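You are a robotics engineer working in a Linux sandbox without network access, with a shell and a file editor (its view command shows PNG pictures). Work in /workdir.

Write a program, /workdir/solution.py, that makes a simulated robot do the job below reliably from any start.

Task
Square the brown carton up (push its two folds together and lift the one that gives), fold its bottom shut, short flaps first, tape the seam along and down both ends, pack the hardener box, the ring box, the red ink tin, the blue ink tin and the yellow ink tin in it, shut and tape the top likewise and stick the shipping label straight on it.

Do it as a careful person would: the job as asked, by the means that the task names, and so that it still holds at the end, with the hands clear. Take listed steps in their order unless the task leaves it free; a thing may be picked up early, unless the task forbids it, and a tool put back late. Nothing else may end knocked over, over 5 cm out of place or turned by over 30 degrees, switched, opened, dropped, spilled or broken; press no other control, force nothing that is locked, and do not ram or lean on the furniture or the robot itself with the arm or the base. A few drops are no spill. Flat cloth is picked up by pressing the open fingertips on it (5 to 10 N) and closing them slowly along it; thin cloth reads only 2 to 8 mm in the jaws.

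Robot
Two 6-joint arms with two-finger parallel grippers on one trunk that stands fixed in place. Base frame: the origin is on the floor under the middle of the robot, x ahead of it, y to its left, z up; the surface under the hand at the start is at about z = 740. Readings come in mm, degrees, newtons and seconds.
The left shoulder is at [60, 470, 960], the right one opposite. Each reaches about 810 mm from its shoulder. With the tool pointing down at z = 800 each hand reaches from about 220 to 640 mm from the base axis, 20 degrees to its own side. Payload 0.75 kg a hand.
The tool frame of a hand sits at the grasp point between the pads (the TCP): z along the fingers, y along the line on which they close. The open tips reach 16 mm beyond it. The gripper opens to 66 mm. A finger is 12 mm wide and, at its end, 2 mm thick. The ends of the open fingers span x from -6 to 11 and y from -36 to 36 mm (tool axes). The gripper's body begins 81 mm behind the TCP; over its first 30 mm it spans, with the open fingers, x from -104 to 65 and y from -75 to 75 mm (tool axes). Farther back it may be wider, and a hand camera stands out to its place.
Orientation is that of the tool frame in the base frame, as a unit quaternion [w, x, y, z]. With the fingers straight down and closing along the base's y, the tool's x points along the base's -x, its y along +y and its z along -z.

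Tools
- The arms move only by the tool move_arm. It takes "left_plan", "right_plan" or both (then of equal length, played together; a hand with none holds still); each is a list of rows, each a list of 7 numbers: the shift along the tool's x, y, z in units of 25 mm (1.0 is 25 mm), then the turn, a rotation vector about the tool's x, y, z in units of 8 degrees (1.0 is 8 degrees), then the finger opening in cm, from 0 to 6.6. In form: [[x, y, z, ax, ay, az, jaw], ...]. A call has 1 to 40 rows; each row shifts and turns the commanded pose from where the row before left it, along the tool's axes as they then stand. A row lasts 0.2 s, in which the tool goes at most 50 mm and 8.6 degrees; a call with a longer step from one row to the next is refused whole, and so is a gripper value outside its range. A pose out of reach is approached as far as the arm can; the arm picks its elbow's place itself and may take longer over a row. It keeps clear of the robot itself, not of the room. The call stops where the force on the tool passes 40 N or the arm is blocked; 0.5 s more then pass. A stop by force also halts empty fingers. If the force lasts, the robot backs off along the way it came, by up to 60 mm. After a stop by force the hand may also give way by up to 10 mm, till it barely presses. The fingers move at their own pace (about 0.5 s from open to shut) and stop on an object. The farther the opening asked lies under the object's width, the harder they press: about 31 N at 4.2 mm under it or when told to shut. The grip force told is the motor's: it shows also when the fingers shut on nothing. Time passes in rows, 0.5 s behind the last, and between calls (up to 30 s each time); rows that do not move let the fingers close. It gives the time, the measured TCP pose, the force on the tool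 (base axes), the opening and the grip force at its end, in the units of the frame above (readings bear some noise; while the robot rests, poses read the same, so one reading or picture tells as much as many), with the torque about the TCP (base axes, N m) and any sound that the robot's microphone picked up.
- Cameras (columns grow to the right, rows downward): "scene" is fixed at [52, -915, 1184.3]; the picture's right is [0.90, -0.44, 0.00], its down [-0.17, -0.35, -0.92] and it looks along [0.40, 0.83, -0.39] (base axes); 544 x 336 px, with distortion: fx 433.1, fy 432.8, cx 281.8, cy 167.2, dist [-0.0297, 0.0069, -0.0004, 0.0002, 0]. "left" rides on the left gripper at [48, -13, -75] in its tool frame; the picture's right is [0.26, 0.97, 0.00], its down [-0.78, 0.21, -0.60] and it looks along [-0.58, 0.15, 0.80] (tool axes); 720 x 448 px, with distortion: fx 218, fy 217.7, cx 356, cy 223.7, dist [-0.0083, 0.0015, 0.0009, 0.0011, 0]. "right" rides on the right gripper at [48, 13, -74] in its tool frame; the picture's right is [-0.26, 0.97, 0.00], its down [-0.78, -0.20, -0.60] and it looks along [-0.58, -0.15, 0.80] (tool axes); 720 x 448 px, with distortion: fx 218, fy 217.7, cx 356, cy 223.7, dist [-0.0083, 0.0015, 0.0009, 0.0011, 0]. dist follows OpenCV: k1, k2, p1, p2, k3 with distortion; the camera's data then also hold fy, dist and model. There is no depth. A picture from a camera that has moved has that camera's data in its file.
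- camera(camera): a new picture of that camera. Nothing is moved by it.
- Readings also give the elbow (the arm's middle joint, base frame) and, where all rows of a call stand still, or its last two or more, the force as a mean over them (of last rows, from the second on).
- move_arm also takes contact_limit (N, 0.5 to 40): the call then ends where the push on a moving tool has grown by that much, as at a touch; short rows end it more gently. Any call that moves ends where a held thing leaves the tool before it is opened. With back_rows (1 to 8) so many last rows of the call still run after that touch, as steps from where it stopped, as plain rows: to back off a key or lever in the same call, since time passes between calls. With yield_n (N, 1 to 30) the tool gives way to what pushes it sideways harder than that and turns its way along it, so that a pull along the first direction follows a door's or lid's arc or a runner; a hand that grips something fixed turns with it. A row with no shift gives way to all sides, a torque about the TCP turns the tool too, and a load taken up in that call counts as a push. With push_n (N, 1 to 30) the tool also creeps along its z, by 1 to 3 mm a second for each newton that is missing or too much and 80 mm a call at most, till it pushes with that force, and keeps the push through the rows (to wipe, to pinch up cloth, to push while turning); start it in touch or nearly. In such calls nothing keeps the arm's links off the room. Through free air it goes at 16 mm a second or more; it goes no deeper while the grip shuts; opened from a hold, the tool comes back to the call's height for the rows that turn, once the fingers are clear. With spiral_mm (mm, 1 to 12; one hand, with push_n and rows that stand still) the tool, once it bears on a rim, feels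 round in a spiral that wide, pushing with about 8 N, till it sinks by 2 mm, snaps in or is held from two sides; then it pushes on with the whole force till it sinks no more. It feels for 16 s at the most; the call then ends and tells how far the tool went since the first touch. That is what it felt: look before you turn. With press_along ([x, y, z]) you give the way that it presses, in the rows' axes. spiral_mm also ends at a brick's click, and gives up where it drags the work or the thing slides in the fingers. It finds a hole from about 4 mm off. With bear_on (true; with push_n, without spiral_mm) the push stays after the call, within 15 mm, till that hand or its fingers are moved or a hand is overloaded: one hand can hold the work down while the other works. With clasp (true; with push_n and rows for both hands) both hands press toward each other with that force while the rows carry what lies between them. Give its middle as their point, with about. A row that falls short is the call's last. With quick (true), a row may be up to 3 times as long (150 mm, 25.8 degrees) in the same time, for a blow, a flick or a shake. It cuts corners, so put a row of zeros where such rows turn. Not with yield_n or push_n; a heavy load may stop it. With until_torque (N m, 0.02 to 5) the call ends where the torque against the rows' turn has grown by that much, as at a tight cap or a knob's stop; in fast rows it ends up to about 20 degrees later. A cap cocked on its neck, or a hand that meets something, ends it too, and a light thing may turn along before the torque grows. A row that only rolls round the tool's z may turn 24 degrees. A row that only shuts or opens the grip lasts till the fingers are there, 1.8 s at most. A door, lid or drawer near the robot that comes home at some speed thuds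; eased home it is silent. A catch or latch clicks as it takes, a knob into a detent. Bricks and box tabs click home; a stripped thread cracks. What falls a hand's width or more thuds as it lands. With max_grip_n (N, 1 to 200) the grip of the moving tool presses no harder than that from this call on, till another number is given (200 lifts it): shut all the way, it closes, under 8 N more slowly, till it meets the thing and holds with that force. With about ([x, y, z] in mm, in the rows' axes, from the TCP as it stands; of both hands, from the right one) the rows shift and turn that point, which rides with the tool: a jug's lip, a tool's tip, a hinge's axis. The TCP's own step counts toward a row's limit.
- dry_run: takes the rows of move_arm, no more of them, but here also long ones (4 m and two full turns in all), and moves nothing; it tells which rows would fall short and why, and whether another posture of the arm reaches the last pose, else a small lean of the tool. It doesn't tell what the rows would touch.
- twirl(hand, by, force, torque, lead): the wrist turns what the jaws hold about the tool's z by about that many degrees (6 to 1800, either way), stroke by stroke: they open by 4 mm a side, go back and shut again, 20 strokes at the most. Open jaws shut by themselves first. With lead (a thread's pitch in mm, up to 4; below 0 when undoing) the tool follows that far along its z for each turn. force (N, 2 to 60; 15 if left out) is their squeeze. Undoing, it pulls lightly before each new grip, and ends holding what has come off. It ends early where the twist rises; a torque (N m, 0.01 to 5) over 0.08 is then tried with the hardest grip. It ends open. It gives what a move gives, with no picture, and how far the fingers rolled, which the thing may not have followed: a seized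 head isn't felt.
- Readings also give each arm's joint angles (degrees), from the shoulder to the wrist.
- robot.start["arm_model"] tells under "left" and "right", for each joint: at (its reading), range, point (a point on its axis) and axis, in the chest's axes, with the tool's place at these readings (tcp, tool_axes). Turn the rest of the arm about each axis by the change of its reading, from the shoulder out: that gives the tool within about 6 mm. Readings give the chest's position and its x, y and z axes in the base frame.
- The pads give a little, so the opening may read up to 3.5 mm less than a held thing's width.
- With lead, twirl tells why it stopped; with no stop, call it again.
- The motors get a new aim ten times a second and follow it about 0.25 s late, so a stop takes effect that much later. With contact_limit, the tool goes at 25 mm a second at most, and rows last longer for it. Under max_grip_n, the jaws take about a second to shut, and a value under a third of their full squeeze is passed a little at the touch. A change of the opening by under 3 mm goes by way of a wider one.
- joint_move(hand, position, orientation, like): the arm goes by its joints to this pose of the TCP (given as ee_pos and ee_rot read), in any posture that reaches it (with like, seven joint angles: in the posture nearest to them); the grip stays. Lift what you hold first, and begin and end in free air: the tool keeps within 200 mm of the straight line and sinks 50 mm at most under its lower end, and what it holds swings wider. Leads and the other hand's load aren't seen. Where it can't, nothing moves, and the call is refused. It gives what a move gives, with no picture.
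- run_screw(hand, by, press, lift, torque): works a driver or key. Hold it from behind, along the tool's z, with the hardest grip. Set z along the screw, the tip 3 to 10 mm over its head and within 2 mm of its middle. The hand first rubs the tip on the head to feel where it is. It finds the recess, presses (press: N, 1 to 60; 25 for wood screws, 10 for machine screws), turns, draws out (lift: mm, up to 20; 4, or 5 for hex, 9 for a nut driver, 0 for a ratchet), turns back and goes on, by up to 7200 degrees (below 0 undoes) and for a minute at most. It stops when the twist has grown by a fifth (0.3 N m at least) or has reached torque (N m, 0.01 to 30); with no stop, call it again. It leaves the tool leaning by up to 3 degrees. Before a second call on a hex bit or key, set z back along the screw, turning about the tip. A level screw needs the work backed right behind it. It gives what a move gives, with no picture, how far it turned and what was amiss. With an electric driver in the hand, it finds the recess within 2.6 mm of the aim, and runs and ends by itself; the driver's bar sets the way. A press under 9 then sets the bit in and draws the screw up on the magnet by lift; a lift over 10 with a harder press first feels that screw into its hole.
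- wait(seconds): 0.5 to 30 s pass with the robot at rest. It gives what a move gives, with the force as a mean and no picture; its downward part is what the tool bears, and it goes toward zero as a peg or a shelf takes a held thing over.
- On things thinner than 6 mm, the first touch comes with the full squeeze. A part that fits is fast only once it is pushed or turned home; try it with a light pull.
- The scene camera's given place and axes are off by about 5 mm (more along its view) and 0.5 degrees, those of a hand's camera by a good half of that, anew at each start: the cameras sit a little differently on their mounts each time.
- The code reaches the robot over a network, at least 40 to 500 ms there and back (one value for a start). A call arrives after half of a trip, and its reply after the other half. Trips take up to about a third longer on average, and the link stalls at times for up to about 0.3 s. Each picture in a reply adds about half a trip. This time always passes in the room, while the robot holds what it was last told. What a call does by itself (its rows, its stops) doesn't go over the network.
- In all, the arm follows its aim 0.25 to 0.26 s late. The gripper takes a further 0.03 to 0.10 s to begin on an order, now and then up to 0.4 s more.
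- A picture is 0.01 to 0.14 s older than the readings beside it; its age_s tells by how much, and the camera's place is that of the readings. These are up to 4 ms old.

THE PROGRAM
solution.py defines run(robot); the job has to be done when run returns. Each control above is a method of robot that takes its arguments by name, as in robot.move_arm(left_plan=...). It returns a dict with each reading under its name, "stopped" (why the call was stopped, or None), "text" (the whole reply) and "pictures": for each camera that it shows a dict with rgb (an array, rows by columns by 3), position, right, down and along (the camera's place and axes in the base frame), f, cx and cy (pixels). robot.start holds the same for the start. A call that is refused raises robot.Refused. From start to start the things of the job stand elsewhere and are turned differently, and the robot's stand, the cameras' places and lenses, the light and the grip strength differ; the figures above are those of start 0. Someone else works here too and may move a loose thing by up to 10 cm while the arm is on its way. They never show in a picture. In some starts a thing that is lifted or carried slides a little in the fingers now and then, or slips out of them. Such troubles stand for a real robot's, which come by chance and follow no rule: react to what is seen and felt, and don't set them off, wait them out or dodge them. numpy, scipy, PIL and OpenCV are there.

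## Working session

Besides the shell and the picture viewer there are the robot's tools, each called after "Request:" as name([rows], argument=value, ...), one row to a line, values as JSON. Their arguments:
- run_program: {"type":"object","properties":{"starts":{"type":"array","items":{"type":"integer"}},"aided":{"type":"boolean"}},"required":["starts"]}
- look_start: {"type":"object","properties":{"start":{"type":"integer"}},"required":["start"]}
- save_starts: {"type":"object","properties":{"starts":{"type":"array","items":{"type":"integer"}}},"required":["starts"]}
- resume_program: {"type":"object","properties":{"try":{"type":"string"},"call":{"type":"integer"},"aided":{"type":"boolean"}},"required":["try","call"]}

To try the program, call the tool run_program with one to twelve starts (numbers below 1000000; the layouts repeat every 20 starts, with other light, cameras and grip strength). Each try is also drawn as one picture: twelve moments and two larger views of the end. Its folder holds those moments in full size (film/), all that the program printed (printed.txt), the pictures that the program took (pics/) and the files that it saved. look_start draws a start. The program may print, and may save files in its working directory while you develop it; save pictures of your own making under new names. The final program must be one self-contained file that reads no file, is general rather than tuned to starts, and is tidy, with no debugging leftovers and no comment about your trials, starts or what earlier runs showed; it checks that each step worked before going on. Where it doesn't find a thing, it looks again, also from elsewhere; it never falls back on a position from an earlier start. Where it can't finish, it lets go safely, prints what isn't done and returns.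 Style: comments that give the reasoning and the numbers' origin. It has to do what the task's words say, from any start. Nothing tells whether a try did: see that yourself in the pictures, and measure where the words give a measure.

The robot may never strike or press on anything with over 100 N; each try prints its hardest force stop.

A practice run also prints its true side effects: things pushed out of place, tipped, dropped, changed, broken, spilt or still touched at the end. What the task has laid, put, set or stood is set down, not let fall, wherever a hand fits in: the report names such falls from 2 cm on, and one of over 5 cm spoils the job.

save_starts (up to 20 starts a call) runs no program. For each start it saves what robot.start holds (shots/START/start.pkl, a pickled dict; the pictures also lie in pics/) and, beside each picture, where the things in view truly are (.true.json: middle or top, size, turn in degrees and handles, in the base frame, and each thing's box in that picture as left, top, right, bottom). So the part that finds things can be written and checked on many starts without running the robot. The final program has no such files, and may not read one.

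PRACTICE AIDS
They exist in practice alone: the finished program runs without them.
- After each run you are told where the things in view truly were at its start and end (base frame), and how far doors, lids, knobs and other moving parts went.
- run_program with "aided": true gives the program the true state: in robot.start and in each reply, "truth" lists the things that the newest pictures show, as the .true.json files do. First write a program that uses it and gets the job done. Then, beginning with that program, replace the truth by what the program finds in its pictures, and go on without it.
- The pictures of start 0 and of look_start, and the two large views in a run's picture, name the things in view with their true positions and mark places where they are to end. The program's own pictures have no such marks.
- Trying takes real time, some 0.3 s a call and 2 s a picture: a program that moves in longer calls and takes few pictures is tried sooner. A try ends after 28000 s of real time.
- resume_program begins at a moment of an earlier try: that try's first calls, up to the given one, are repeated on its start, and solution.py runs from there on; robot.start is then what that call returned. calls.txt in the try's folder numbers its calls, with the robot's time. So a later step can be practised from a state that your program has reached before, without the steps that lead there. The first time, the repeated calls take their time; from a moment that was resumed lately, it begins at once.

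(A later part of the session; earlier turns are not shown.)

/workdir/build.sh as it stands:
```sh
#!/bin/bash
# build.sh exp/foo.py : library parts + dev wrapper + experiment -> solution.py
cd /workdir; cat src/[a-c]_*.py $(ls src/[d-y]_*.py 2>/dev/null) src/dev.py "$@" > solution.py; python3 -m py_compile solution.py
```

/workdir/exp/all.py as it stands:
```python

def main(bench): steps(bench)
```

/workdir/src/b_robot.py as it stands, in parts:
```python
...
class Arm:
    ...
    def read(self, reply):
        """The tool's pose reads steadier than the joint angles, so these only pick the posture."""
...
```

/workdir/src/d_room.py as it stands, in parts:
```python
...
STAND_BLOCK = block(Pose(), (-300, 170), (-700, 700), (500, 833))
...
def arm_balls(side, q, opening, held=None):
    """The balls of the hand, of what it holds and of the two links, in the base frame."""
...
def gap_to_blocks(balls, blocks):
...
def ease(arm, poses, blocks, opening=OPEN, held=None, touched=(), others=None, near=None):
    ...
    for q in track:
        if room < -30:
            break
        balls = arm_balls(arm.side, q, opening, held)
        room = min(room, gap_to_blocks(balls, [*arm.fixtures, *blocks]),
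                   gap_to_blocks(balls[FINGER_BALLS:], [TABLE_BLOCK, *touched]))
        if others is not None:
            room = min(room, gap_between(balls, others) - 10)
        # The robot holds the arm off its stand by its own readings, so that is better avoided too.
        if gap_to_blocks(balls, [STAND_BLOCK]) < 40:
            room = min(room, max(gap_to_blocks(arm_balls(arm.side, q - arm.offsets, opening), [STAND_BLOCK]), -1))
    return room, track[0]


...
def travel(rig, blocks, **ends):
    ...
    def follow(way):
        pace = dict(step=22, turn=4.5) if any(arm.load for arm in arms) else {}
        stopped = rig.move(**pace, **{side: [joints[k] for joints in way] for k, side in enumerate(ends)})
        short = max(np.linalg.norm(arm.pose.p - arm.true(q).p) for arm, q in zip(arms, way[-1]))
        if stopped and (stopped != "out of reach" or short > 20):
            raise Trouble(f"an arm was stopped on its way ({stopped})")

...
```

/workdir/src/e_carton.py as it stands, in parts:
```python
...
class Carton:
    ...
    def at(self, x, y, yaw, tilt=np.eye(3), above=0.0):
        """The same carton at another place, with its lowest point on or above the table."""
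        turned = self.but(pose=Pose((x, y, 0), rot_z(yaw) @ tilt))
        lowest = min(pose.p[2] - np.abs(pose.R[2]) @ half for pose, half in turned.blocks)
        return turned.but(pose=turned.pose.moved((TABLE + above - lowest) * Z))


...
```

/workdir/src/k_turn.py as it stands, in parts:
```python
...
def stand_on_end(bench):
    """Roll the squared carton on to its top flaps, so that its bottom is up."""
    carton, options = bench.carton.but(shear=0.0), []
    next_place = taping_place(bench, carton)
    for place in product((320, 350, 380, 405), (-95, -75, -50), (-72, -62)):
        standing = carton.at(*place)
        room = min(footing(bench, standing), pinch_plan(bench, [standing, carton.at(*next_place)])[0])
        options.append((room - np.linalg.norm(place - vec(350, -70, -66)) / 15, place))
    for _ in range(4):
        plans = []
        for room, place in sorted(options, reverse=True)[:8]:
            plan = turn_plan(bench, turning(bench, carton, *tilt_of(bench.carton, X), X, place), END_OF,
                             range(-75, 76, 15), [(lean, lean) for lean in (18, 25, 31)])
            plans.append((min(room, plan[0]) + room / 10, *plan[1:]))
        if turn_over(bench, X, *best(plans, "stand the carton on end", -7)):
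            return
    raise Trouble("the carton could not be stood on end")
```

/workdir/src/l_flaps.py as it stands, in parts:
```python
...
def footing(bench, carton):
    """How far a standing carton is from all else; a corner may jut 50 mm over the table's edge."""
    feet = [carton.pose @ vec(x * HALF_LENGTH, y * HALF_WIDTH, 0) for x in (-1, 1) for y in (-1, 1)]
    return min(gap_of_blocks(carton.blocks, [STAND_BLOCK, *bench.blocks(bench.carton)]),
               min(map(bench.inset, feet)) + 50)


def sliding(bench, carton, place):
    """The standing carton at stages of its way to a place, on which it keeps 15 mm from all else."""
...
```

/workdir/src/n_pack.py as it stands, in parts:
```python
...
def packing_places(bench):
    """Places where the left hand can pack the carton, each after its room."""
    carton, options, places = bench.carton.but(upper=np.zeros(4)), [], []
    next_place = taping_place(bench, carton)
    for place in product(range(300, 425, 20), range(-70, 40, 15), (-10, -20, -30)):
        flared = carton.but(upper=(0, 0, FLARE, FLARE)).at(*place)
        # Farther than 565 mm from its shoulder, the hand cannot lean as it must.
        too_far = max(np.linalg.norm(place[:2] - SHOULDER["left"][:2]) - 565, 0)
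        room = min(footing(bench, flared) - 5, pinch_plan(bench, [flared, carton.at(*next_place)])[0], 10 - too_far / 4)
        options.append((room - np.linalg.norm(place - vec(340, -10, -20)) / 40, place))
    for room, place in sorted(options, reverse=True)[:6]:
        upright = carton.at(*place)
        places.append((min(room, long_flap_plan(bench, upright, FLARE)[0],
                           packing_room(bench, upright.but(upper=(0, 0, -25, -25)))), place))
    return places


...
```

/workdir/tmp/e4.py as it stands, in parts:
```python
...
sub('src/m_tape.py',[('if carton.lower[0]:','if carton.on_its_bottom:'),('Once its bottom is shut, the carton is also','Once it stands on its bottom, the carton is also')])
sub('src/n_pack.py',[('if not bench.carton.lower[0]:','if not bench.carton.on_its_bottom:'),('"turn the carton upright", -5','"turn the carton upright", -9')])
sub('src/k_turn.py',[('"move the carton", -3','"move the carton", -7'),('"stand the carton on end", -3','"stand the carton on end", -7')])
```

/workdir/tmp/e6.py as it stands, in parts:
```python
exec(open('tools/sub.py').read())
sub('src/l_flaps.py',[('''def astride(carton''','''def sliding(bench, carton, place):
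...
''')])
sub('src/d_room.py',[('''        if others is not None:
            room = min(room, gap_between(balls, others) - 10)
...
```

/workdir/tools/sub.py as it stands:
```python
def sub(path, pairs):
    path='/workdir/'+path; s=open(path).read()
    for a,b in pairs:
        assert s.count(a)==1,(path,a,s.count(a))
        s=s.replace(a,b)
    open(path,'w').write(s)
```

```bash
cd /workdir && cat > tmp/e7.py <<'E'
exec(open('tools/sub.py').read())
sub('src/n_pack.py',[('''        upright = carton.at(*place)
        places.append((min(room, long''','''        upright = carton.at(*place)
        room = min(room, *(footing(bench, stage) - 3 for stage in sliding(bench, upright, next_place)))
        places.append((min(room, long'''),('''"""Places where the left hand can pack the carton, each after its room."""''','''"""Places where the left hand can pack the carton and from which it can be slid on, each after its room."""'''),('reverse=True)[:6]:\n        upright','reverse=True)[:8]:\n        upright')])
E
python3 tmp/e7.py; (python3 tmp/q4.py taped turn_upright 0 > tmp/a.txt &  python3 tmp/q4.py taped turn_upright 1 > tmp/b.txt; wait); sort -n tmp/a.txt tmp/b.txt | cut -d' ' -f1,3- | sed 's/from.*to/to/'; cat tools/mockall.sh
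```

```text
0 to [340.   5. -10.] up 62 score 9 things 32 (end 36) stand 27 {'left': (9, -15, -33), 'right': (16, -15, -33)} 24s
1 to [360.   5. -20.] up 22 score 9 things 65 (end 69) stand 17 {'left': (10, 0, -20), 'right': (16, -30, -20)} 24s
2 to [320. -10. -20.] up 22 score 9 things 24 (end 26) stand 15 {'left': (11, 0, -33), 'right': (9, -15, -10)} 26s
3 to [360.  20. -20.] up 22 score 9 things 50 (end 50) stand 47 {'left': (8, 0, -33), 'right': (15, 30, -10)} 24s
4 to [320. -10. -20.] up 22 score 9 things 33 (end 39) stand 14 {'left': (10, 0, -33), 'right': (10, -15, -20)} 26s
5 to [340.   5. -10.] up 42 score 10 things 33 (end 66) stand 38 {'left': (14, 0, -33), 'right': (15, -30, -33)} 25s
6 to [340.   5. -10.] up 62 score 9 things 21 (end 27) stand 39 {'left': (16, 0, -33), 'right': (17, -15, -10)} 25s
7 to [320. -25. -10.] up 62 score 7 things 15 (end 17) stand 19 {'left': (12, 0, -33), 'right': (16, -15, -33)} 23s
8 to [360.   5. -20.] up 22 score 9 things 30 (end 38) stand 17 {'left': (10, 0, -20), 'right': (16, -30, -20)} 25s
9 to [340.   5. -10.] up 22 score 9 things 58 (end 72) stand 36 {'left': (10, 0, -33), 'right': (18, -15, -10)} 23s
10 to [320. -40. -30.] up 22 score 2 things 5 (end 11) stand 11 {'left': (3, -60, -33), 'right': (1, -15, -20)} 25s
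11 to [360.   5. -20.] up 22 score 9 things 31 (end 41) stand 17 {'left': (11, -15, -20), 'right': (15, -30, -20)} 25s
12 to [400.  20. -20.] up 22 score 3 things 30 (end 30) stand 86 {'left': (2, -15, -33), 'right': (17, 30, -10)} 22s
13 to [320. -25. -30.] up 62 score 5 things 8 (end 11) stand 11 {'left': (10, -30, -20), 'right': (10, -30, -33)} 25s
14 to [360.   5. -20.] up 22 score 9 things 39 (end 39) stand 48 {'left': (8, 0, -33), 'right': (15, -15, -10)} 24s
15 to [320. -25. -20.] up 62 score 8 things 13 (end 16) stand 15 {'left': (13, -30, -33), 'right': (14, -15, -33)} 26s
16 to [320. -55. -30.] up 22 score 0 things 15 (end 22) stand 11 {'left': (2, -60, -33), 'right': (2, -30, -33)} 25s
17 to [340.  20. -10.] up 62 score 9 things 21 (end 24) stand 26 {'left': (11, -30, -33), 'right': (17, -15, -33)} 25s
18 to [340. -25. -30.] up 22 score -2 things 40 (end 40) stand 25 {'left': (-3, -60, -20), 'right': (6, -15, -10)} 24s
19 to [320.   5. -10.] up 62 score 10 things 25 (end 27) stand 22 {'left': (15, 0, -33), 'right': (14, -45, -33)} 25s
#!/bin/bash
cd /workdir; (python3 tools/mock.py -q 0 1 2 3 4 5 6 7 8 9 > tmp/a.txt & python3 tools/mock.py -q 10 11 12 13 14 15 16 17 18 19 > tmp/b.txt; wait)
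cat tmp/a.txt tmp/b.txt | grep -v '^  File\|^    [~a-km-z^]\|^$\|^ *[~^]' | sed 's/mock: robot time//; s/^    low: //' | awk '{printf "%s%s", $0, (/cpu/ ? "\n" : "; ")}'
```

```bash
cd /workdir && cat > tmp/e8.py <<'E'
exec(open('tools/sub.py').read())
sub('src/d_room.py',[('''        # The robot holds the arm off its stand by its own readings, so that is better avoided too.
        if gap_to_blocks(balls, [STAND_BLOCK]) < 40:
            room = min(room, max(gap_to_blocks(arm_balls(arm.side, q - arm.offsets, opening), [STAND_BLOCK]), -1))
''',''),('''        short = max(np''','''        # The robot may hold an arm a little farther off its stand than was asked.
        short = max(np''')])
E
python3 tmp/e8.py; (python3 tmp/q4.py taped turn_upright 0 > tmp/a.txt &  python3 tmp/q4.py taped turn_upright 1 > tmp/b.txt; wait); sort -n tmp/a.txt tmp/b.txt | cut -d' ' -f1,3- | sed 's/from.*to/to/' | grep -v "score 9\|score 10"; grep -h "turn the carton upright" runs/100_*/dev.txt | awk '{printf "%s ",$NF}'; tools/mockall.sh
```

```text
7 to [320. -25. -10.] up 62 score 7 things 15 (end 17) stand 19 {'left': (12, 0, -33), 'right': (16, -15, -33)} 20s
10 to [320. -40. -30.] up 22 score 2 things 5 (end 11) stand 11 {'left': (3, -60, -33), 'right': (2, -30, -20)} 21s
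12 to [400.  20. -20.] up 22 score 3 things 30 (end 30) stand 86 {'left': (2, -15, -33), 'right': (17, 30, -10)} 18s
13 to [320. -25. -30.] up 62 score 5 things 8 (end 11) stand 11 {'left': (10, -30, -20), 'right': (10, -30, -33)} 20s
15 to [320. -25. -20.] up 62 score 8 things 13 (end 16) stand 15 {'left': (13, -30, -33), 'right': (15, -15, -20)} 21s
16 to [320. -55. -30.] up 22 score 0 things 15 (end 22) stand 11 {'left': (2, -60, -33), 'right': (4, -15, -20)} 20s
18 to [320. -25. -10.] up 22 score 7 things 20 (end 20) stand 16 {'left': (6, 0, -33), 'right': (11, -15, -20)} 21s
9.43 7.45 7.45 1.96 7.16 7.81 0.32 9.43 6.62 9.68 9.34 9.30 2.48 2.48 2.48 2.48 
Still running in the background as job /tmp/bash_jobs.1000/738ed55a98fc (pid 22694).
```

```bash
tail -n 20 /tmp/bash_jobs.1000/738ed55a98fc/stdout | sed 's/way in [-0-9.]*; //g' | cut -c1-260
```

```text
9.43 7.45 7.45 1.96 7.16 7.81 0.32 9.43 6.62 9.68 9.34 9.30 2.48 2.48 2.48 2.48 take ring box -15.6; take ring box -9.1; done; 0  849 s, 345 calls, 157 pics, cpu 57.8 s
done; 1  814 s, 329 calls, 154 pics, cpu 57.3 s
done; 2  806 s, 338 calls, 157 pics, cpu 62.2 s
slide the carton along -0.1; done; 3  819 s, 340 calls, 157 pics, cpu 59.3 s
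done; 4  794 s, 326 calls, 154 pics, cpu 61.0 s
take the label 5.8; done; 5  815 s, 340 calls, 157 pics, cpu 56.0 s
done; 6  816 s, 338 calls, 157 pics, cpu 60.5 s
done; 7  865 s, 355 calls, 160 pics, cpu 59.9 s
take ring box 1.8; slide the carton along 0.0; done; 8  835 s, 352 calls, 160 pics, cpu 60.6 s
take ring box 0.2; done; 9  798 s, 324 calls, 154 pics, cpu 62.1 s
take ring box -8.0; square the carton up 3.8; turn the carton upright 2.4; done; 10  795 s, 324 calls, 151 pics, cpu 59.2 s
slide the carton along 5.5; done; 11  832 s, 341 calls, 157 pics, cpu 57.6 s
turn the carton upright 5.4; done; 12  816 s, 331 calls, 154 pics, cpu 57.1 s
take ring box 4.1; slide the carton along 3.7; take yellow ink tin 3.0; done; 13  867 s, 355 calls, 160 pics, cpu 60.7 s
take ring box 4.3; done; 14  780 s, 316 calls, 151 pics, cpu 57.8 s
slide the carton along -2.6; done; 15  819 s, 332 calls, 154 pics, cpu 59.0 s
take ring box 0.3; square the carton up 3.2; turn the carton upright 0.6; done; 16  810 s, 334 calls, 154 pics, cpu 60.4 s
take ring box 2.4; slide the carton along -1.7; take hardener box 6.0; done; 17  842 s, 343 calls, 157 pics, cpu 59.6 s
done; 18  808 s, 329 calls, 154 pics, cpu 64.9 s
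done; 19  815 s, 330 calls, 154 pics, cpu 63.8 s
```

```bash
cd /workdir && ./build.sh exp/all.py
```

```text
(no output)
```

Request:
run_program(starts=[127,133,103,104,105,108,109,111,112,114,121,136])

```text
start 127: the program ran to its end; ended at 1210 s after 671 calls; force stops 0; side effects: none; picture: runs/101_start127/film.png
truly, at the start (base frame, mm): brown carton middle [289.0, -205.0, 742.0], turned -62.0 degrees; hardener box middle [343.0, 114.0, 756.0], turned -18.0 degrees; brown carton inside top [249.0, -225.0, 823.0], turned -62.0 degrees; ring box middle [349.0, 8.0, 752.0], turned 50.0 degrees; ink tin middle [244.0, 2.0, 760.0], turned -32.0 degrees; ink tin middle [232.0, 141.0, 760.0], turned -4.0 degrees; ink tin middle [460.0, 165.0, 760.0], turned 34.0 degrees; shipping label middle [513.0, 24.0, 815.0], turned -104.0 degrees; brown carton back top flap middle [444.0, -304.0, 751.0], turned to 0.0 degrees (shut 90.0, open 0.0); brown carton front top flap middle [370.0, -162.0, 742.0], turned to 0.0 degrees (shut 90.0, open 0.0); brown carton left top flap middle [352.0, -137.0, 748.0], turned to 0.0 degrees (shut 90.0, open 0.0); brown carton back wall middle [363.0, -346.0, 751.0], turned to 178.0 degrees (shut 90.0, open 0.0); brown carton left wall middle [275.0, -178.0, 748.0], turned to 2.0 degrees (shut 90.0, open 0.0); label feeder middle [538.0, 18.0, 777.0], turned -104.0 degrees; brown carton back bottom flap middle [282.0, -389.0, 751.0], turned to 0.0 degrees (shut 90.0, open 0.0); brown carton left bottom flap middle [198.0, -218.0, 748.0], turned to 0.0 degrees (shut 90.0, open 0.0)
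truly, at the end (base frame, mm): brown carton middle [324.0, -162.0, 792.0], turned 154.0 degrees; shipping label middle [379.0, -47.0, 845.0], turned -115.0 degrees; brown carton front top flap middle [342.0, -126.0, 843.0], turned to 90.3 degrees (shut 90.0, open 0.0); brown carton left top flap middle [425.0, -120.0, 839.0], turned to 90.7 degrees (shut 90.0, open 0.0); brown carton back top flap middle [380.0, -53.0, 843.0], turned to 90.3 degrees (shut 90.0, open 0.0); brown carton right top flap middle [297.0, -58.0, 836.0], turned to 94.7 degrees (shut 90.0, open 0.0); brown carton left wall middle [461.0, -139.0, 792.0], turned to 90.6 degrees (shut 90.0, open 0.0); brown carton right wall middle [261.0, -39.0, 792.0], turned to 90.6 degrees (shut 90.0, open 0.0); brown carton back wall middle [398.0, -16.0, 792.0], turned to 89.4 degrees (shut 90.0, open 0.0); label feeder middle [538.0, 18.0, 777.0], turned -104.0 degrees
truly, parts that move: brown carton back top flap turns from 90 (shut) to 0 (open) degrees: 0 at the start, -52 to 90.6 on the way, 90.3 at the end; brown carton front top flap turns from 90 (shut) to 0 (open) degrees: 0 at the start, -55.8 to 90.5 on the way, 90.3 at the end; brown carton left top flap turns from 90 (shut) to 0 (open) degrees: 0 at the start, 0 to 146.3 on the way, 90.7 at the end; brown carton back wall turns from 90 (shut) to 0 (open) degrees: 178 at the start, 45 to 178 on the way, 89.4 at the end; brown carton left wall turns from 90 (shut) to 0 (open) degrees: 2 at the start, 2 to 135 on the way, 90.6 at the end; brown carton back bottom flap turns from 90 (shut) to 0 (open) degrees: 0 at the start, -0.5 to 90.7 on the way, 90 at the end; brown carton left bottom flap turns from 90 (shut) to 0 (open) degrees: 0 at the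 start, 0 to 164.8 on the way, 89.7 at the end; brown carton front bottom flap turns from 90 (shut) to 0 (open) degrees: 0 at the start, -0.6 to 90.6 on the way, 90 at the end
Trouble: an arm was stopped on its way (stopped in row 1 (left hand): the held thing left the tool; the commanded pose is now the measured one).
done

start 133: the program ran to its end; ended at 1358 s after 743 calls; force stops 0; side effects: none; picture: runs/101_start133/film.png
truly, at the start (base frame, mm): brown carton middle [385.0, -213.0, 742.0], turned -72.0 degrees; hardener box middle [375.0, 151.0, 756.0], turned -86.0 degrees; brown carton inside top [343.0, -227.0, 823.0], turned -72.0 degrees; ring box middle [403.0, 7.0, 752.0], turned 100.0 degrees; ink tin middle [302.0, 32.0, 760.0], turned 6.0 degrees; ink tin middle [480.0, 153.0, 760.0], turned -160.0 degrees; ink tin middle [288.0, 199.0, 760.0], turned 2.0 degrees; shipping label middle [525.0, 30.0, 815.0], turned -108.0 degrees; brown carton left wall middle [376.0, -184.0, 748.0], turned to 2.0 degrees (shut 90.0, open 0.0); brown carton left bottom flap middle [293.0, -212.0, 748.0], turned to 0.0 degrees (shut 90.0, open 0.0); brown carton front bottom flap middle [299.0, -241.0, 742.0], turned to 0.0 degrees (shut 90.0, open 0.0); brown carton left top flap middle [459.0, -157.0, 748.0], turned to 0.0 degrees (shut 90.0, open 0.0); brown carton front top flap middle [472.0, -184.0, 742.0], turned to 0.0 degrees (shut 90.0, open 0.0); label feeder middle [550.0, 22.0, 777.0], turned -108.0 degrees; brown carton back wall middle [435.0, -365.0, 751.0], turned to 178.0 degrees (shut 90.0, open 0.0); brown carton back bottom flap middle [348.0, -393.0, 751.0], turned to 0.0 degrees (shut 90.0, open 0.0)
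truly, at the end (base frame, mm): brown carton middle [336.0, -164.0, 792.0], turned 153.0 degrees; shipping label middle [392.0, -53.0, 845.0], turned -117.0 degrees; brown carton front top flap middle [354.0, -128.0, 843.0], turned to 90.2 degrees (shut 90.0, open 0.0); brown carton left top flap middle [437.0, -124.0, 839.0], turned to 90.0 degrees (shut 90.0, open 0.0); brown carton back top flap middle [393.0, -55.0, 843.0], turned to 90.3 degrees (shut 90.0, open 0.0); brown carton right top flap middle [310.0, -59.0, 838.0], turned to 91.4 degrees (shut 90.0, open 0.0); brown carton left wall middle [473.0, -143.0, 792.0], turned to 90.3 degrees (shut 90.0, open 0.0); brown carton right wall middle [274.0, -40.0, 792.0], turned to 90.3 degrees (shut 90.0, open 0.0); brown carton back wall middle [412.0, -19.0, 792.0], turned to 89.7 degrees (shut 90.0, open 0.0); label feeder middle [550.0, 22.0, 777.0], turned -108.0 degrees
truly, parts that move: brown carton left wall turns from 90 (shut) to 0 (open) degrees: 2 at the start, 2 to 135 on the way, 90.3 at the end; brown carton left bottom flap turns from 90 (shut) to 0 (open) degrees: 0 at the start, 0 to 160.6 on the way, 89.7 at the end; brown carton front bottom flap turns from 90 (shut) to 0 (open) degrees: 0 at the start, -1.5 to 90.5 on the way, 90 at the end; brown carton left top flap turns from 90 (shut) to 0 (open) degrees: 0 at the start, 0 to 146.2 on the way, 90 at the end; brown carton front top flap turns from 90 (shut) to 0 (open) degrees: 0 at the start, -56.1 to 90.4 on the way, 90.2 at the end; brown carton back wall turns from 90 (shut) to 0 (open) degrees: 178 at the start, 45 to 178 on the way, 89.7 at the end; brown carton back bottom flap turns from 90 (shut) to 0 (open) degrees: 0 at the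 start, -1.5 to 90.6 on the way, 90 at the end; brown carton back top flap turns from 90 (shut) to 0 (open) degrees: 0 at the start, -54.6 to 90.4 on the way, 90.3 at the end
done

start 103: the program ran to its end; ended at 1204 s after 659 calls; force stops 0; side effects: none; picture: runs/101_start103/film.png
truly, at the start (base frame, mm): brown carton middle [387.0, -225.0, 742.0], turned -77.0 degrees; hardener box middle [424.0, 220.0, 756.0], turned 122.0 degrees; brown carton inside top [344.0, -235.0, 823.0], turned -77.0 degrees; ring box middle [447.0, -31.0, 752.0], turned -15.0 degrees; ink tin middle [331.0, -44.0, 760.0], turned -61.0 degrees; ink tin middle [311.0, 72.0, 760.0], turned -17.0 degrees; ink tin middle [397.0, 89.0, 760.0], turned -13.0 degrees; shipping label middle [556.0, 157.0, 815.0], turned -74.0 degrees; brown carton left bottom flap middle [295.0, -216.0, 748.0], turned to 0.0 degrees (shut 90.0, open 0.0); brown carton left wall middle [381.0, -196.0, 748.0], turned to 2.0 degrees (shut 90.0, open 0.0); brown carton front bottom flap middle [299.0, -246.0, 742.0], turned to 0.0 degrees (shut 90.0, open 0.0); brown carton left top flap middle [466.0, -176.0, 748.0], turned to 0.0 degrees (shut 90.0, open 0.0); label feeder middle [581.0, 164.0, 777.0], turned -74.0 degrees; brown carton front top flap middle [476.0, -204.0, 742.0], turned to 0.0 degrees (shut 90.0, open 0.0); brown carton back bottom flap middle [335.0, -402.0, 751.0], turned to 0.0 degrees (shut 90.0, open 0.0); brown carton back wall middle [424.0, -381.0, 751.0], turned to 178.0 degrees (shut 90.0, open 0.0)
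truly, at the end (base frame, mm): brown carton middle [324.0, -163.0, 792.0], turned 149.0 degrees; shipping label middle [385.0, -58.0, 845.0], turned -121.0 degrees; brown carton front top flap middle [345.0, -128.0, 843.0], turned to 90.4 degrees (shut 90.0, open 0.0); brown carton left top flap middle [427.0, -130.0, 838.0], turned to 92.0 degrees (shut 90.0, open 0.0); brown carton back top flap middle [387.0, -57.0, 843.0], turned to 90.4 degrees (shut 90.0, open 0.0); brown carton right top flap middle [305.0, -55.0, 835.0], turned to 95.9 degrees (shut 90.0, open 0.0); brown carton left wall middle [462.0, -150.0, 792.0], turned to 89.7 degrees (shut 90.0, open 0.0); brown carton right wall middle [271.0, -34.0, 792.0], turned to 89.7 degrees (shut 90.0, open 0.0); brown carton back wall middle [408.0, -22.0, 792.0], turned to 90.3 degrees (shut 90.0, open 0.0); brown carton front bottom flap middle [345.0, -128.0, 742.0], turned to 90.0 degrees (shut 90.0, open 0.0); carton leaflet middle [703.0, -211.0, 873.0], turned -96.0 degrees; label feeder middle [581.0, 164.0, 777.0], turned -74.0 degrees
truly, parts that move: brown carton left bottom flap turns from 90 (shut) to 0 (open) degrees: 0 at the start, 0 to 166.4 on the way, 89.8 at the end; brown carton left wall turns from 90 (shut) to 0 (open) degrees: 2 at the start, 2 to 135 on the way, 89.7 at the end; brown carton front bottom flap turns from 90 (shut) to 0 (open) degrees: 0 at the start, -1.5 to 90.7 on the way, 90 at the end; brown carton left top flap turns from 90 (shut) to 0 (open) degrees: 0 at the start, 0 to 146.2 on the way, 92 at the end; brown carton front top flap turns from 90 (shut) to 0 (open) degrees: 0 at the start, -55 to 90.6 on the way, 90.4 at the end; brown carton back bottom flap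 turns from 90 (shut) to 0 (open) degrees: 0 at the start, -1.5 to 90.7 on the way, 90.3 at the end; brown carton back wall turns from 90 (shut) to 0 (open) degrees: 178 at the start, 45 to 178 on the way, 90.3 at the end; brown carton back top flap turns from 90 (shut) to 0 (open) degrees: 0 at the start, -55.1 to 90.6 on the way, 90.4 at the end
Trouble: an arm was stopped on its way (stopped in row 8 (left hand): the held thing left the tool; the commanded pose is now the measured one).
done

start 104: the program ran to its end; ended at 1085 s after 606 calls; force stops 0; side effects: none; picture: runs/101_start104/film.png
truly, at the start (base frame, mm): brown carton middle [380.0, -120.0, 742.0], turned -90.0 degrees; hardener box middle [410.0, 270.0, 756.0], turned -79.0 degrees; brown carton inside top [335.0, -120.0, 823.0], turned -90.0 degrees; ring box middle [417.0, 52.0, 752.0], turned -160.0 degrees; ink tin middle [311.0, 64.0, 760.0], turned -128.0 degrees; ink tin middle [278.0, 140.0, 760.0], turned -2.0 degrees; ink tin middle [495.0, 233.0, 760.0], turned 157.0 degrees; shipping label middle [520.0, 110.0, 815.0], turned -90.0 degrees; brown carton left bottom flap middle [293.0, -90.0, 748.0], turned to 0.0 degrees (shut 90.0, open 0.0); brown carton left wall middle [380.0, -90.0, 748.0], turned to 2.0 degrees (shut 90.0, open 0.0); brown carton front bottom flap middle [289.0, -120.0, 742.0], turned to 0.0 degrees (shut 90.0, open 0.0); brown carton left top flap middle [467.0, -90.0, 748.0], turned to 0.0 degrees (shut 90.0, open 0.0); brown carton front top flap middle [471.0, -120.0, 742.0], turned to 0.0 degrees (shut 90.0, open 0.0); brown carton back wall middle [380.0, -280.0, 751.0], turned to 178.0 degrees (shut 90.0, open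 0.0); brown carton back bottom flap middle [289.0, -280.0, 751.0], turned to 0.0 degrees (shut 90.0, open 0.0); brown carton right bottom flap middle [293.0, -310.0, 745.0], turned to -0.0 degrees (shut 90.0, open 0.0)
truly, at the end (base frame, mm): brown carton middle [329.0, -160.0, 792.0], turned 151.0 degrees; shipping label middle [385.0, -52.0, 845.0], turned -119.0 degrees; brown carton front top flap middle [349.0, -124.0, 843.0], turned to 90.3 degrees (shut 90.0, open 0.0); brown carton left top flap middle [430.0, -123.0, 838.0], turned to 91.3 degrees (shut 90.0, open 0.0); brown carton back top flap middle [387.0, -52.0, 843.0], turned to 90.4 degrees (shut 90.0, open 0.0); brown carton right top flap middle [306.0, -53.0, 835.0], turned to 95.3 degrees (shut 90.0, open 0.0); brown carton left wall middle [466.0, -142.0, 792.0], turned to 89.4 degrees (shut 90.0, open 0.0); brown carton right wall middle [270.0, -34.0, 792.0], turned to 89.4 degrees (shut 90.0, open 0.0); brown carton back wall middle [407.0, -16.0, 792.0], turned to 90.6 degrees (shut 90.0, open 0.0); brown carton front bottom flap middle [349.0, -124.0, 742.0], turned to 90.0 degrees (shut 90.0, open 0.0); label feeder middle [546.0, 110.0, 777.0], turned -90.0 degrees
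truly, parts that move: brown carton left bottom flap turns from 90 (shut) to 0 (open) degrees: 0 at the start, 0 to 163.6 on the way, 89.8 at the end; brown carton left wall turns from 90 (shut) to 0 (open) degrees: 2 at the start, 2 to 116 on the way, 89.4 at the end; brown carton front bottom flap turns from 90 (shut) to 0 (open) degrees: 0 at the start, -1.5 to 90.7 on the way, 90 at the end; brown carton left top flap turns from 90 (shut) to 0 (open) degrees: 0 at the start, 0 to 146.1 on the way, 91.3 at the end; brown carton front top flap turns from 90 (shut) to 0 (open) degrees: 0 at the start, -54.3 to 90.5 on the way, 90.3 at the end; brown carton back wall turns from 90 (shut) to 0 (open) degrees: 178 at the start, 45 to 178 on the way, 90.6 at the end; brown carton back bottom flap turns from 90 (shut) to 0 (open) degrees: 0 at the start, -1.5 to 90.7 on the way, 90 at the end; brown carton right bottom flap turns from 90 (shut) to 0 (open) degrees: -0 at the start, -0 to 163.4 on the way, 89.8 at the end
done

start 105: the program ran to its end; ended at 1040 s after 655 calls; force stops 0; side effects: none; picture: runs/101_start105/film.png
truly, at the start (base frame, mm): brown carton middle [418.0, -175.0, 742.0], turned -86.0 degrees; hardener box middle [475.0, 177.0, 756.0], turned 3.0 degrees; brown carton inside top [374.0, -178.0, 823.0], turned -86.0 degrees; ring box middle [422.0, 48.0, 752.0], turned 141.0 degrees; ink tin middle [396.0, 284.0, 760.0], turned 80.0 degrees; ink tin middle [320.0, 50.0, 760.0], turned -17.0 degrees; ink tin middle [317.0, 174.0, 760.0], turned 1.0 degrees; shipping label middle [601.0, 44.0, 815.0], turned -56.0 degrees; brown carton left bottom flap middle [329.0, -151.0, 748.0], turned to 0.0 degrees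 (shut 90.0, open 0.0); brown carton front bottom flap middle [327.0, -181.0, 742.0], turned to 0.0 degrees (shut 90.0, open 0.0); brown carton left wall middle [416.0, -145.0, 748.0], turned to 2.0 degrees (shut 90.0, open 0.0); brown carton back bottom flap middle [338.0, -341.0, 751.0], turned to 0.0 degrees (shut 90.0, open 0.0); brown carton left top flap middle [503.0, -139.0, 748.0], turned to 0.0 degrees (shut 90.0, open 0.0); brown carton front top flap middle [509.0, -169.0, 742.0], turned to 0.0 degrees (shut 90.0, open 0.0); brown carton back wall middle [429.0, -334.0, 751.0], turned to 178.0 degrees (shut 90.0, open 0.0); brown carton right bottom flap middle [344.0, -371.0, 745.0], turned to -0.0 degrees (shut 90.0, open 0.0)
truly, at the end (base frame, mm): brown carton middle [328.0, -164.0, 792.0], turned 151.0 degrees; shipping label middle [386.0, -58.0, 845.0], turned -119.0 degrees; brown carton front top flap middle [347.0, -128.0, 843.0], turned to 90.3 degrees (shut 90.0, open 0.0); brown carton left top flap middle [431.0, -126.0, 839.0], turned to 90.4 degrees (shut 90.0, open 0.0); brown carton right top flap middle [305.0, -59.0, 836.0], turned to 94.2 degrees (shut 90.0, open 0.0); brown carton back top flap middle [389.0, -57.0, 843.0], turned to 90.3 degrees (shut 90.0, open 0.0); brown carton right wall middle [270.0, -39.0, 792.0], turned to 90.7 degrees (shut 90.0, open 0.0); brown carton left wall middle [466.0, -146.0, 792.0], turned to 90.7 degrees (shut 90.0, open 0.0); brown carton back wall middle [409.0, -21.0, 792.0], turned to 89.3 degrees (shut 90.0, open 0.0)
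truly, parts that move: brown carton left bottom flap turns from 90 (shut) to 0 (open) degrees: 0 at the start, 0 to 167 on the way, 89.8 at the end; brown carton front bottom flap turns from 90 (shut) to 0 (open) degrees: 0 at the start, -1.5 to 90.5 on the way, 90 at the end; brown carton left wall turns from 90 (shut) to 0 (open) degrees: 2 at the start, 2 to 114.5 on the way, 90.7 at the end; brown carton back bottom flap turns from 90 (shut) to 0 (open) degrees: 0 at the start, -1.5 to 90.6 on the way, 90 at the end; brown carton left top flap turns from 90 (shut) to 0 (open) degrees: 0 at the start, 0 to 146.2 on the way, 90.4 at the end; brown carton front top flap turns from 90 (shut) to 0 (open) degrees: 0 at the start, -56.4 to 90.5 on the way, 90.3 at the end; brown carton back wall turns from 90 (shut) to 0 (open) degrees: 178 at the start, 45 to 178 on the way, 89.3 at the end; brown carton right bottom flap turns from 90 (shut) to 0 (open) degrees: -0 at the start, -0 to 165.1 on the way, 89.8 at the end
done

start 108: the program ran to its end; ended at 1056 s after 649 calls; force stops 0; side effects: none; picture: runs/101_start108/film.png
truly, at the start (base frame, mm): brown carton middle [446.0, -192.0, 742.0], turned -73.0 degrees; hardener box middle [358.0, 187.0, 756.0], turned 148.0 degrees; brown carton inside top [404.0, -206.0, 823.0], turned -73.0 degrees; ring box middle [403.0, -2.0, 752.0], turned 42.0 degrees; ink tin middle [298.0, 9.0, 760.0], turned -1.0 degrees; ink tin middle [330.0, 94.0, 760.0], turned -4.0 degrees; ink tin middle [418.0, 90.0, 760.0], turned -13.0 degrees; shipping label middle [601.0, 41.0, 815.0], turned -124.0 degrees; brown carton left bottom flap middle [354.0, -190.0, 748.0], turned to 0.0 degrees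 (shut 90.0, open 0.0); brown carton front bottom flap middle [359.0, -220.0, 742.0], turned to 0.0 degrees (shut 90.0, open 0.0); brown carton left wall middle [437.0, -164.0, 748.0], turned to 2.0 degrees (shut 90.0, open 0.0); label feeder middle [623.0, 27.0, 777.0], turned -124.0 degrees; brown carton left top flap middle [521.0, -137.0, 748.0], turned to 0.0 degrees (shut 90.0, open 0.0); brown carton back bottom flap middle [407.0, -372.0, 751.0], turned to 0.0 degrees (shut 90.0, open 0.0); brown carton front top flap middle [533.0, -165.0, 742.0], turned to 0.0 degrees (shut 90.0, open 0.0); brown carton back wall middle [494.0, -345.0, 751.0], turned to 178.0 degrees (shut 90.0, open 0.0)
truly, at the end (base frame, mm): brown carton middle [329.0, -162.0, 792.0], turned 151.0 degrees; shipping label middle [386.0, -54.0, 845.0], turned -119.0 degrees; brown carton front top flap middle [349.0, -127.0, 843.0], turned to 90.4 degrees (shut 90.0, open 0.0); brown carton left top flap middle [430.0, -125.0, 836.0], turned to 94.2 degrees (shut 90.0, open 0.0); brown carton right top flap middle [306.0, -56.0, 836.0], turned to 94.4 degrees (shut 90.0, open 0.0); brown carton back top flap middle [387.0, -54.0, 843.0], turned to 90.5 degrees (shut 90.0, open 0.0); brown carton left wall middle [466.0, -145.0, 792.0], turned to 89.5 degrees (shut 90.0, open 0.0); brown carton right wall middle [270.0, -36.0, 792.0], turned to 89.5 degrees (shut 90.0, open 0.0); brown carton back wall middle [407.0, -19.0, 792.0], turned to 90.5 degrees (shut 90.0, open 0.0)
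truly, parts that move: brown carton left bottom flap turns from 90 (shut) to 0 (open) degrees: 0 at the start, 0 to 163.1 on the way, 89.8 at the end; brown carton front bottom flap turns from 90 (shut) to 0 (open) degrees: 0 at the start, -1.5 to 90.7 on the way, 90 at the end; brown carton left wall turns from 90 (shut) to 0 (open) degrees: 2 at the start, 2 to 135 on the way, 89.5 at the end; brown carton left top flap turns from 90 (shut) to 0 (open) degrees: 0 at the start, 0 to 157.6 on the way, 94.2 at the end; brown carton back bottom flap turns from 90 (shut) to 0 (open) degrees: 0 at the start, -1.5 to 90.7 on the way, 90.1 at the end; brown carton front top flap turns from 90 (shut) to 0 (open) degrees: 0 at the start, -54.9 to 90.6 on the way, 90.4 at the end; brown carton back wall turns from 90 (shut) to 0 (open) degrees: 178 at the start, 45 to 178 on the way, 90.5 at the end; brown carton back top flap turns from 90 (shut) to 0 (open) degrees: 0 at the start, -54.6 to 90.6 on the way, 90.5 at the end
done

start 109: the program ran to its end; ended at 1046 s after 612 calls; force stops 0; side effects: none; picture: runs/101_start109/film.png
truly, at the start (base frame, mm): hardener box middle [356.0, 301.0, 756.0], turned -37.0 degrees; brown carton inside top [260.0, -130.0, 823.0], turned -63.0 degrees; ring box middle [347.0, 77.0, 752.0], turned 174.0 degrees; ink tin middle [247.0, 113.0, 760.0], turned 109.0 degrees; ink tin middle [393.0, 165.0, 760.0], turned 10.0 degrees; ink tin middle [236.0, 284.0, 760.0], turned -17.0 degrees; shipping label middle [474.0, 207.0, 815.0], turned -89.0 degrees; label feeder middle [500.0, 208.0, 777.0], turned -89.0 degrees; brown carton left top flap middle [364.0, -44.0, 748.0], turned to 0.0 degrees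 (shut 90.0, open 0.0); brown carton left wall middle [286.0, -83.0, 748.0], turned to 2.0 degrees (shut 90.0, open 0.0); brown carton front top flap middle [381.0, -69.0, 742.0], turned to 0.0 degrees (shut 90.0, open 0.0); brown carton left bottom flap middle [208.0, -123.0, 748.0], turned to 0.0 degrees (shut 90.0, open 0.0); brown carton front bottom flap middle [218.0, -152.0, 742.0], turned to 0.0 degrees (shut 90.0, open 0.0); brown carton back wall middle [372.0, -253.0, 751.0], turned to 178.0 degrees (shut 90.0, open 0.0); brown carton back top flap middle [453.0, -211.0, 751.0], turned to -0.0 degrees (shut 90.0, open 0.0); brown carton back bottom flap middle [290.0, -294.0, 751.0], turned to 0.0 degrees (shut 90.0, open 0.0)
truly, at the end (base frame, mm): brown carton middle [308.0, -155.0, 792.0], turned 146.0 degrees; shipping label middle [379.0, -51.0, 845.0], turned -124.0 degrees; brown carton front top flap middle [331.0, -121.0, 843.0], turned to 90.3 degrees (shut 90.0, open 0.0); brown carton left top flap middle [413.0, -128.0, 839.0], turned to 90.0 degrees (shut 90.0, open 0.0); brown carton right top flap middle [296.0, -47.0, 837.0], turned to 92.4 degrees (shut 90.0, open 0.0); brown carton back top flap middle [377.0, -53.0, 843.0], turned to 90.3 degrees (shut 90.0, open 0.0); brown carton left wall middle [446.0, -150.0, 792.0], turned to 89.7 degrees (shut 90.0, open 0.0); brown carton right wall middle [262.0, -24.0, 792.0], turned to 89.7 degrees (shut 90.0, open 0.0); brown carton back wall middle [400.0, -19.0, 792.0], turned to 90.3 degrees (shut 90.0, open 0.0); label feeder middle [500.0, 208.0, 777.0], turned -89.0 degrees; carton leaflet middle [646.0, -95.0, 873.0], turned -94.0 degrees; red tape gun middle [402.0, -490.0,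 769.0], turned 25.0 degrees
truly, parts that move: brown carton left top flap turns from 90 (shut) to 0 (open) degrees: 0 at the start, 0 to 146.2 on the way, 90 at the end; brown carton left wall turns from 90 (shut) to 0 (open) degrees: 2 at the start, 2 to 135 on the way, 89.7 at the end; brown carton front top flap turns from 90 (shut) to 0 (open) degrees: 0 at the start, -56.5 to 90.4 on the way, 90.3 at the end; brown carton left bottom flap turns from 90 (shut) to 0 (open) degrees: 0 at the start, 0 to 166.9 on the way, 89.8 at the end; brown carton front bottom flap turns from 90 (shut) to 0 (open) degrees: 0 at the start, -0.1 to 90.7 on the way, 90 at the end; brown carton back wall turns from 90 (shut) to 0 (open) degrees: 178 at the start, 45 to 178 on the way, 90.3 at the end; brown carton back top flap turns from 90 (shut) to 0 (open) degrees: -0 at the start, -53.9 to 90.4 on the way, 90.3 at the end; brown carton back bottom flap turns from 90 (shut) to 0 (open) degrees: 0 at the start, 0 to 90.7 on the way, 90 at the end
done

start 111: the program ran to its end; ended at 1092 s after 659 calls; force stops 0; side effects: none; picture: runs/101_start111/film.png
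truly, at the start (base frame, mm): brown carton middle [390.0, -197.0, 742.0], turned -100.0 degrees; hardener box middle [402.0, 226.0, 756.0], turned -50.0 degrees; brown carton inside top [347.0, -190.0, 823.0], turned -100.0 degrees; ring box middle [452.0, -10.0, 752.0], turned 116.0 degrees; ink tin middle [309.0, 8.0, 760.0], turned 4.0 degrees; ink tin middle [329.0, 106.0, 760.0], turned 0.0 degrees; ink tin middle [557.0, 173.0, 760.0], turned 135.0 degrees; shipping label middle [591.0, 19.0, 815.0], turned -95.0 degrees; brown carton left wall middle [396.0, -167.0, 748.0], turned to 2.0 degrees (shut 90.0, open 0.0); brown carton left bottom flap middle [309.0, -153.0, 748.0], turned to 0.0 degrees (shut 90.0, open 0.0); brown carton front bottom flap middle [300.0, -182.0, 742.0], turned to 0.0 degrees (shut 90.0, open 0.0); brown carton left top flap middle [482.0, -182.0, 748.0], turned to 0.0 degrees (shut 90.0, open 0.0); brown carton front top flap middle [480.0, -213.0, 742.0], turned to 0.0 degrees (shut 90.0, open 0.0); brown carton back wall middle [363.0, -355.0, 751.0], turned to 178.0 degrees (shut 90.0, open 0.0); brown carton back bottom flap middle [273.0, -339.0, 751.0], turned to 0.0 degrees (shut 90.0, open 0.0); brown carton back top flap middle [453.0, -370.0, 751.0], turned to 0.0 degrees (shut 90.0, open 0.0)
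truly, at the end (base frame, mm): brown carton middle [328.0, -164.0, 792.0], turned 151.0 degrees; shipping label middle [386.0, -56.0, 845.0], turned -120.0 degrees; brown carton front top flap middle [348.0, -128.0, 843.0], turned to 90.4 degrees (shut 90.0, open 0.0); brown carton left top flap middle [429.0, -127.0, 838.0], turned to 91.4 degrees (shut 90.0, open 0.0); brown carton back top flap middle [387.0, -56.0, 843.0], turned to 90.4 degrees (shut 90.0, open 0.0); brown carton right top flap middle [306.0, -57.0, 835.0], turned to 95.7 degrees (shut 90.0, open 0.0); brown carton left wall middle [465.0, -147.0, 792.0], turned to 89.4 degrees (shut 90.0, open 0.0); brown carton right wall middle [270.0, -37.0, 792.0], turned to 89.4 degrees (shut 90.0, open 0.0); brown carton back wall middle [407.0, -21.0, 792.0], turned to 90.6 degrees (shut 90.0, open 0.0)
truly, parts that move: brown carton left wall turns from 90 (shut) to 0 (open) degrees: 2 at the start, 2 to 135 on the way, 89.4 at the end; brown carton left bottom flap turns from 90 (shut) to 0 (open) degrees: 0 at the start, 0 to 167 on the way, 89.8 at the end; brown carton front bottom flap turns from 90 (shut) to 0 (open) degrees: 0 at the start, -1.5 to 90.7 on the way, 90 at the end; brown carton left top flap turns from 90 (shut) to 0 (open) degrees: 0 at the start, 0 to 146.3 on the way, 91.4 at the end; brown carton front top flap turns from 90 (shut) to 0 (open) degrees: 0 at the start, -52.8 to 90.5 on the way, 90.4 at the end; brown carton back wall turns from 90 (shut) to 0 (open) degrees: 178 at the start, 45 to 178 on the way, 90.6 at the end; brown carton back bottom flap turns from 90 (shut) to 0 (open) degrees: 0 at the start, -1.3 to 90.7 on the way, 90 at the end; brown carton back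 top flap turns from 90 (shut) to 0 (open) degrees: 0 at the start, -54 to 90.6 on the way, 90.4 at the end
done

start 112: the program ran to its end; ended at 1199 s after 708 calls; force stops 0; side effects: none; picture: runs/101_start112/film.png
truly, at the start (base frame, mm): hardener box middle [488.0, 245.0, 756.0], turned 80.0 degrees; brown carton inside top [435.0, -120.0, 823.0], turned -90.0 degrees; ring box middle [475.0, 65.0, 752.0], turned -86.0 degrees; ink tin middle [372.0, 55.0, 760.0], turned -2.0 degrees; ink tin middle [378.0, 140.0, 760.0], turned -2.0 degrees; ink tin middle [370.0, 224.0, 760.0], turned -2.0 degrees; shipping label middle [620.0, 110.0, 815.0], turned -90.0 degrees; brown carton left bottom flap middle [393.0, -90.0, 748.0], turned to 0.0 degrees (shut 90.0, open 0.0); brown carton front bottom flap middle [389.0, -120.0, 742.0], turned to 0.0 degrees (shut 90.0, open 0.0); brown carton back bottom flap middle [389.0, -280.0, 751.0], turned to 0.0 degrees (shut 90.0, open 0.0); brown carton left wall middle [480.0, -90.0, 748.0], turned to 2.0 degrees (shut 90.0, open 0.0); brown carton right bottom flap middle [393.0, -310.0, 745.0], turned to -0.0 degrees (shut 90.0, open 0.0); brown carton back wall middle [480.0, -280.0, 751.0], turned to 178.0 degrees (shut 90.0, open 0.0); brown carton right wall middle [480.0, -310.0, 745.0], turned to 2.0 degrees (shut 90.0, open 0.0); brown carton left top flap middle [567.0, -90.0, 748.0], turned to 0.0 degrees (shut 90.0, open 0.0); brown carton front top flap middle [571.0, -120.0, 742.0], turned to 0.0 degrees (shut 90.0, open 0.0)
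truly, at the end (base frame, mm): brown carton middle [367.0, -161.0, 792.0], turned 155.0 degrees; shipping label middle [420.0, -51.0, 845.0], turned -115.0 degrees; brown carton front top flap middle [384.0, -124.0, 843.0], turned to 90.4 degrees (shut 90.0, open 0.0); brown carton left top flap middle [468.0, -117.0, 838.0], turned to 91.1 degrees (shut 90.0, open 0.0); brown carton back top flap middle [423.0, -51.0, 843.0], turned to 90.3 degrees (shut 90.0, open 0.0); brown carton right top flap middle [338.0, -58.0, 834.0], turned to 96.7 degrees (shut 90.0, open 0.0); brown carton left wall middle [505.0, -135.0, 792.0], turned to 91.3 degrees (shut 90.0, open 0.0); brown carton right wall middle [302.0, -40.0, 792.0], turned to 91.3 degrees (shut 90.0, open 0.0); brown carton back wall middle [440.0, -14.0, 792.0], turned to 88.7 degrees (shut 90.0, open 0.0)
truly, parts that move: brown carton left bottom flap turns from 90 (shut) to 0 (open) degrees: 0 at the start, 0 to 166.2 on the way, 89.8 at the end; brown carton front bottom flap turns from 90 (shut) to 0 (open) degrees: 0 at the start, -1.5 to 90.6 on the way, 90 at the end; brown carton back bottom flap turns from 90 (shut) to 0 (open) degrees: 0 at the start, -1.5 to 90.6 on the way, 90 at the end; brown carton left wall turns from 90 (shut) to 0 (open) degrees: 2 at the start, 2 to 135 on the way, 91.3 at the end; brown carton right bottom flap turns from 90 (shut) to 0 (open) degrees: -0 at the start, -0 to 164.2 on the way, 89.8 at the end; brown carton back wall turns from 90 (shut) to 0 (open) degrees: 178 at the start, 45 to 178 on the way, 88.7 at the end; brown carton right wall turns from 90 (shut) to 0 (open) degrees: 2 at the start, 2 to 135 on the way, 91.3 at the end; brown carton left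 top flap turns from 90 (shut) to 0 (open) degrees: 0 at the start, 0 to 146.4 on the way, 91.1 at the end
Trouble: an arm was stopped on its way (stopped in row 13 (right hand): the held thing left the tool; the commanded pose is now the measured one).
Trouble: an arm was stopped on its way (stopped in row 11 (right hand): the held thing left the tool; the commanded pose is now the measured one).
done

start 114: the program ran to its end; ended at 1000 s after 598 calls; force stops 0; side effects: none; picture: runs/101_start114/film.png
truly, at the start (base frame, mm): brown carton middle [430.0, -120.0, 742.0], turned -90.0 degrees; hardener box middle [532.0, 246.0, 756.0], turned 84.0 degrees; brown carton inside top [385.0, -120.0, 823.0], turned -90.0 degrees; ring box middle [452.0, 120.0, 752.0], turned -109.0 degrees; ink tin middle [364.0, 134.0, 760.0], turned 41.0 degrees; ink tin middle [356.0, 317.0, 760.0], turned -73.0 degrees; ink tin middle [320.0, 224.0, 760.0], turned -2.0 degrees; shipping label middle [570.0, 110.0, 815.0], turned -90.0 degrees; brown carton left bottom flap middle [343.0, -90.0, 748.0], turned to 0.0 degrees (shut 90.0, open 0.0); brown carton front bottom flap middle [339.0, -120.0, 742.0], turned to 0.0 degrees (shut 90.0, open 0.0); brown carton left wall middle [430.0, -90.0, 748.0], turned to 2.0 degrees (shut 90.0, open 0.0); brown carton back bottom flap middle [339.0, -280.0, 751.0], turned to 0.0 degrees (shut 90.0, open 0.0); brown carton left top flap middle [517.0, -90.0, 748.0], turned to 0.0 degrees (shut 90.0, open 0.0); brown carton back wall middle [430.0, -280.0, 751.0], turned to 178.0 degrees (shut 90.0, open 0.0); brown carton front top flap middle [521.0, -120.0, 742.0], turned to 0.0 degrees (shut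 90.0, open 0.0); brown carton right bottom flap middle [343.0, -310.0, 745.0], turned to -0.0 degrees (shut 90.0, open 0.0)
truly, at the end (base frame, mm): brown carton middle [326.0, -162.0, 792.0], turned 150.0 degrees; shipping label middle [385.0, -57.0, 845.0], turned -120.0 degrees; brown carton front top flap middle [346.0, -127.0, 843.0], turned to 90.3 degrees (shut 90.0, open 0.0); brown carton left top flap middle [426.0, -127.0, 838.0], turned to 91.2 degrees (shut 90.0, open 0.0); brown carton right top flap middle [304.0, -54.0, 836.0], turned to 94.8 degrees (shut 90.0, open 0.0); brown carton back top flap middle [384.0, -54.0, 843.0], turned to 90.4 degrees (shut 90.0, open 0.0); brown carton right wall middle [268.0, -34.0, 792.0], turned to 88.8 degrees (shut 90.0, open 0.0); brown carton left wall middle [462.0, -147.0, 792.0], turned to 88.8 degrees (shut 90.0, open 0.0); brown carton back wall middle [405.0, -19.0, 792.0], turned to 91.2 degrees (shut 90.0, open 0.0)
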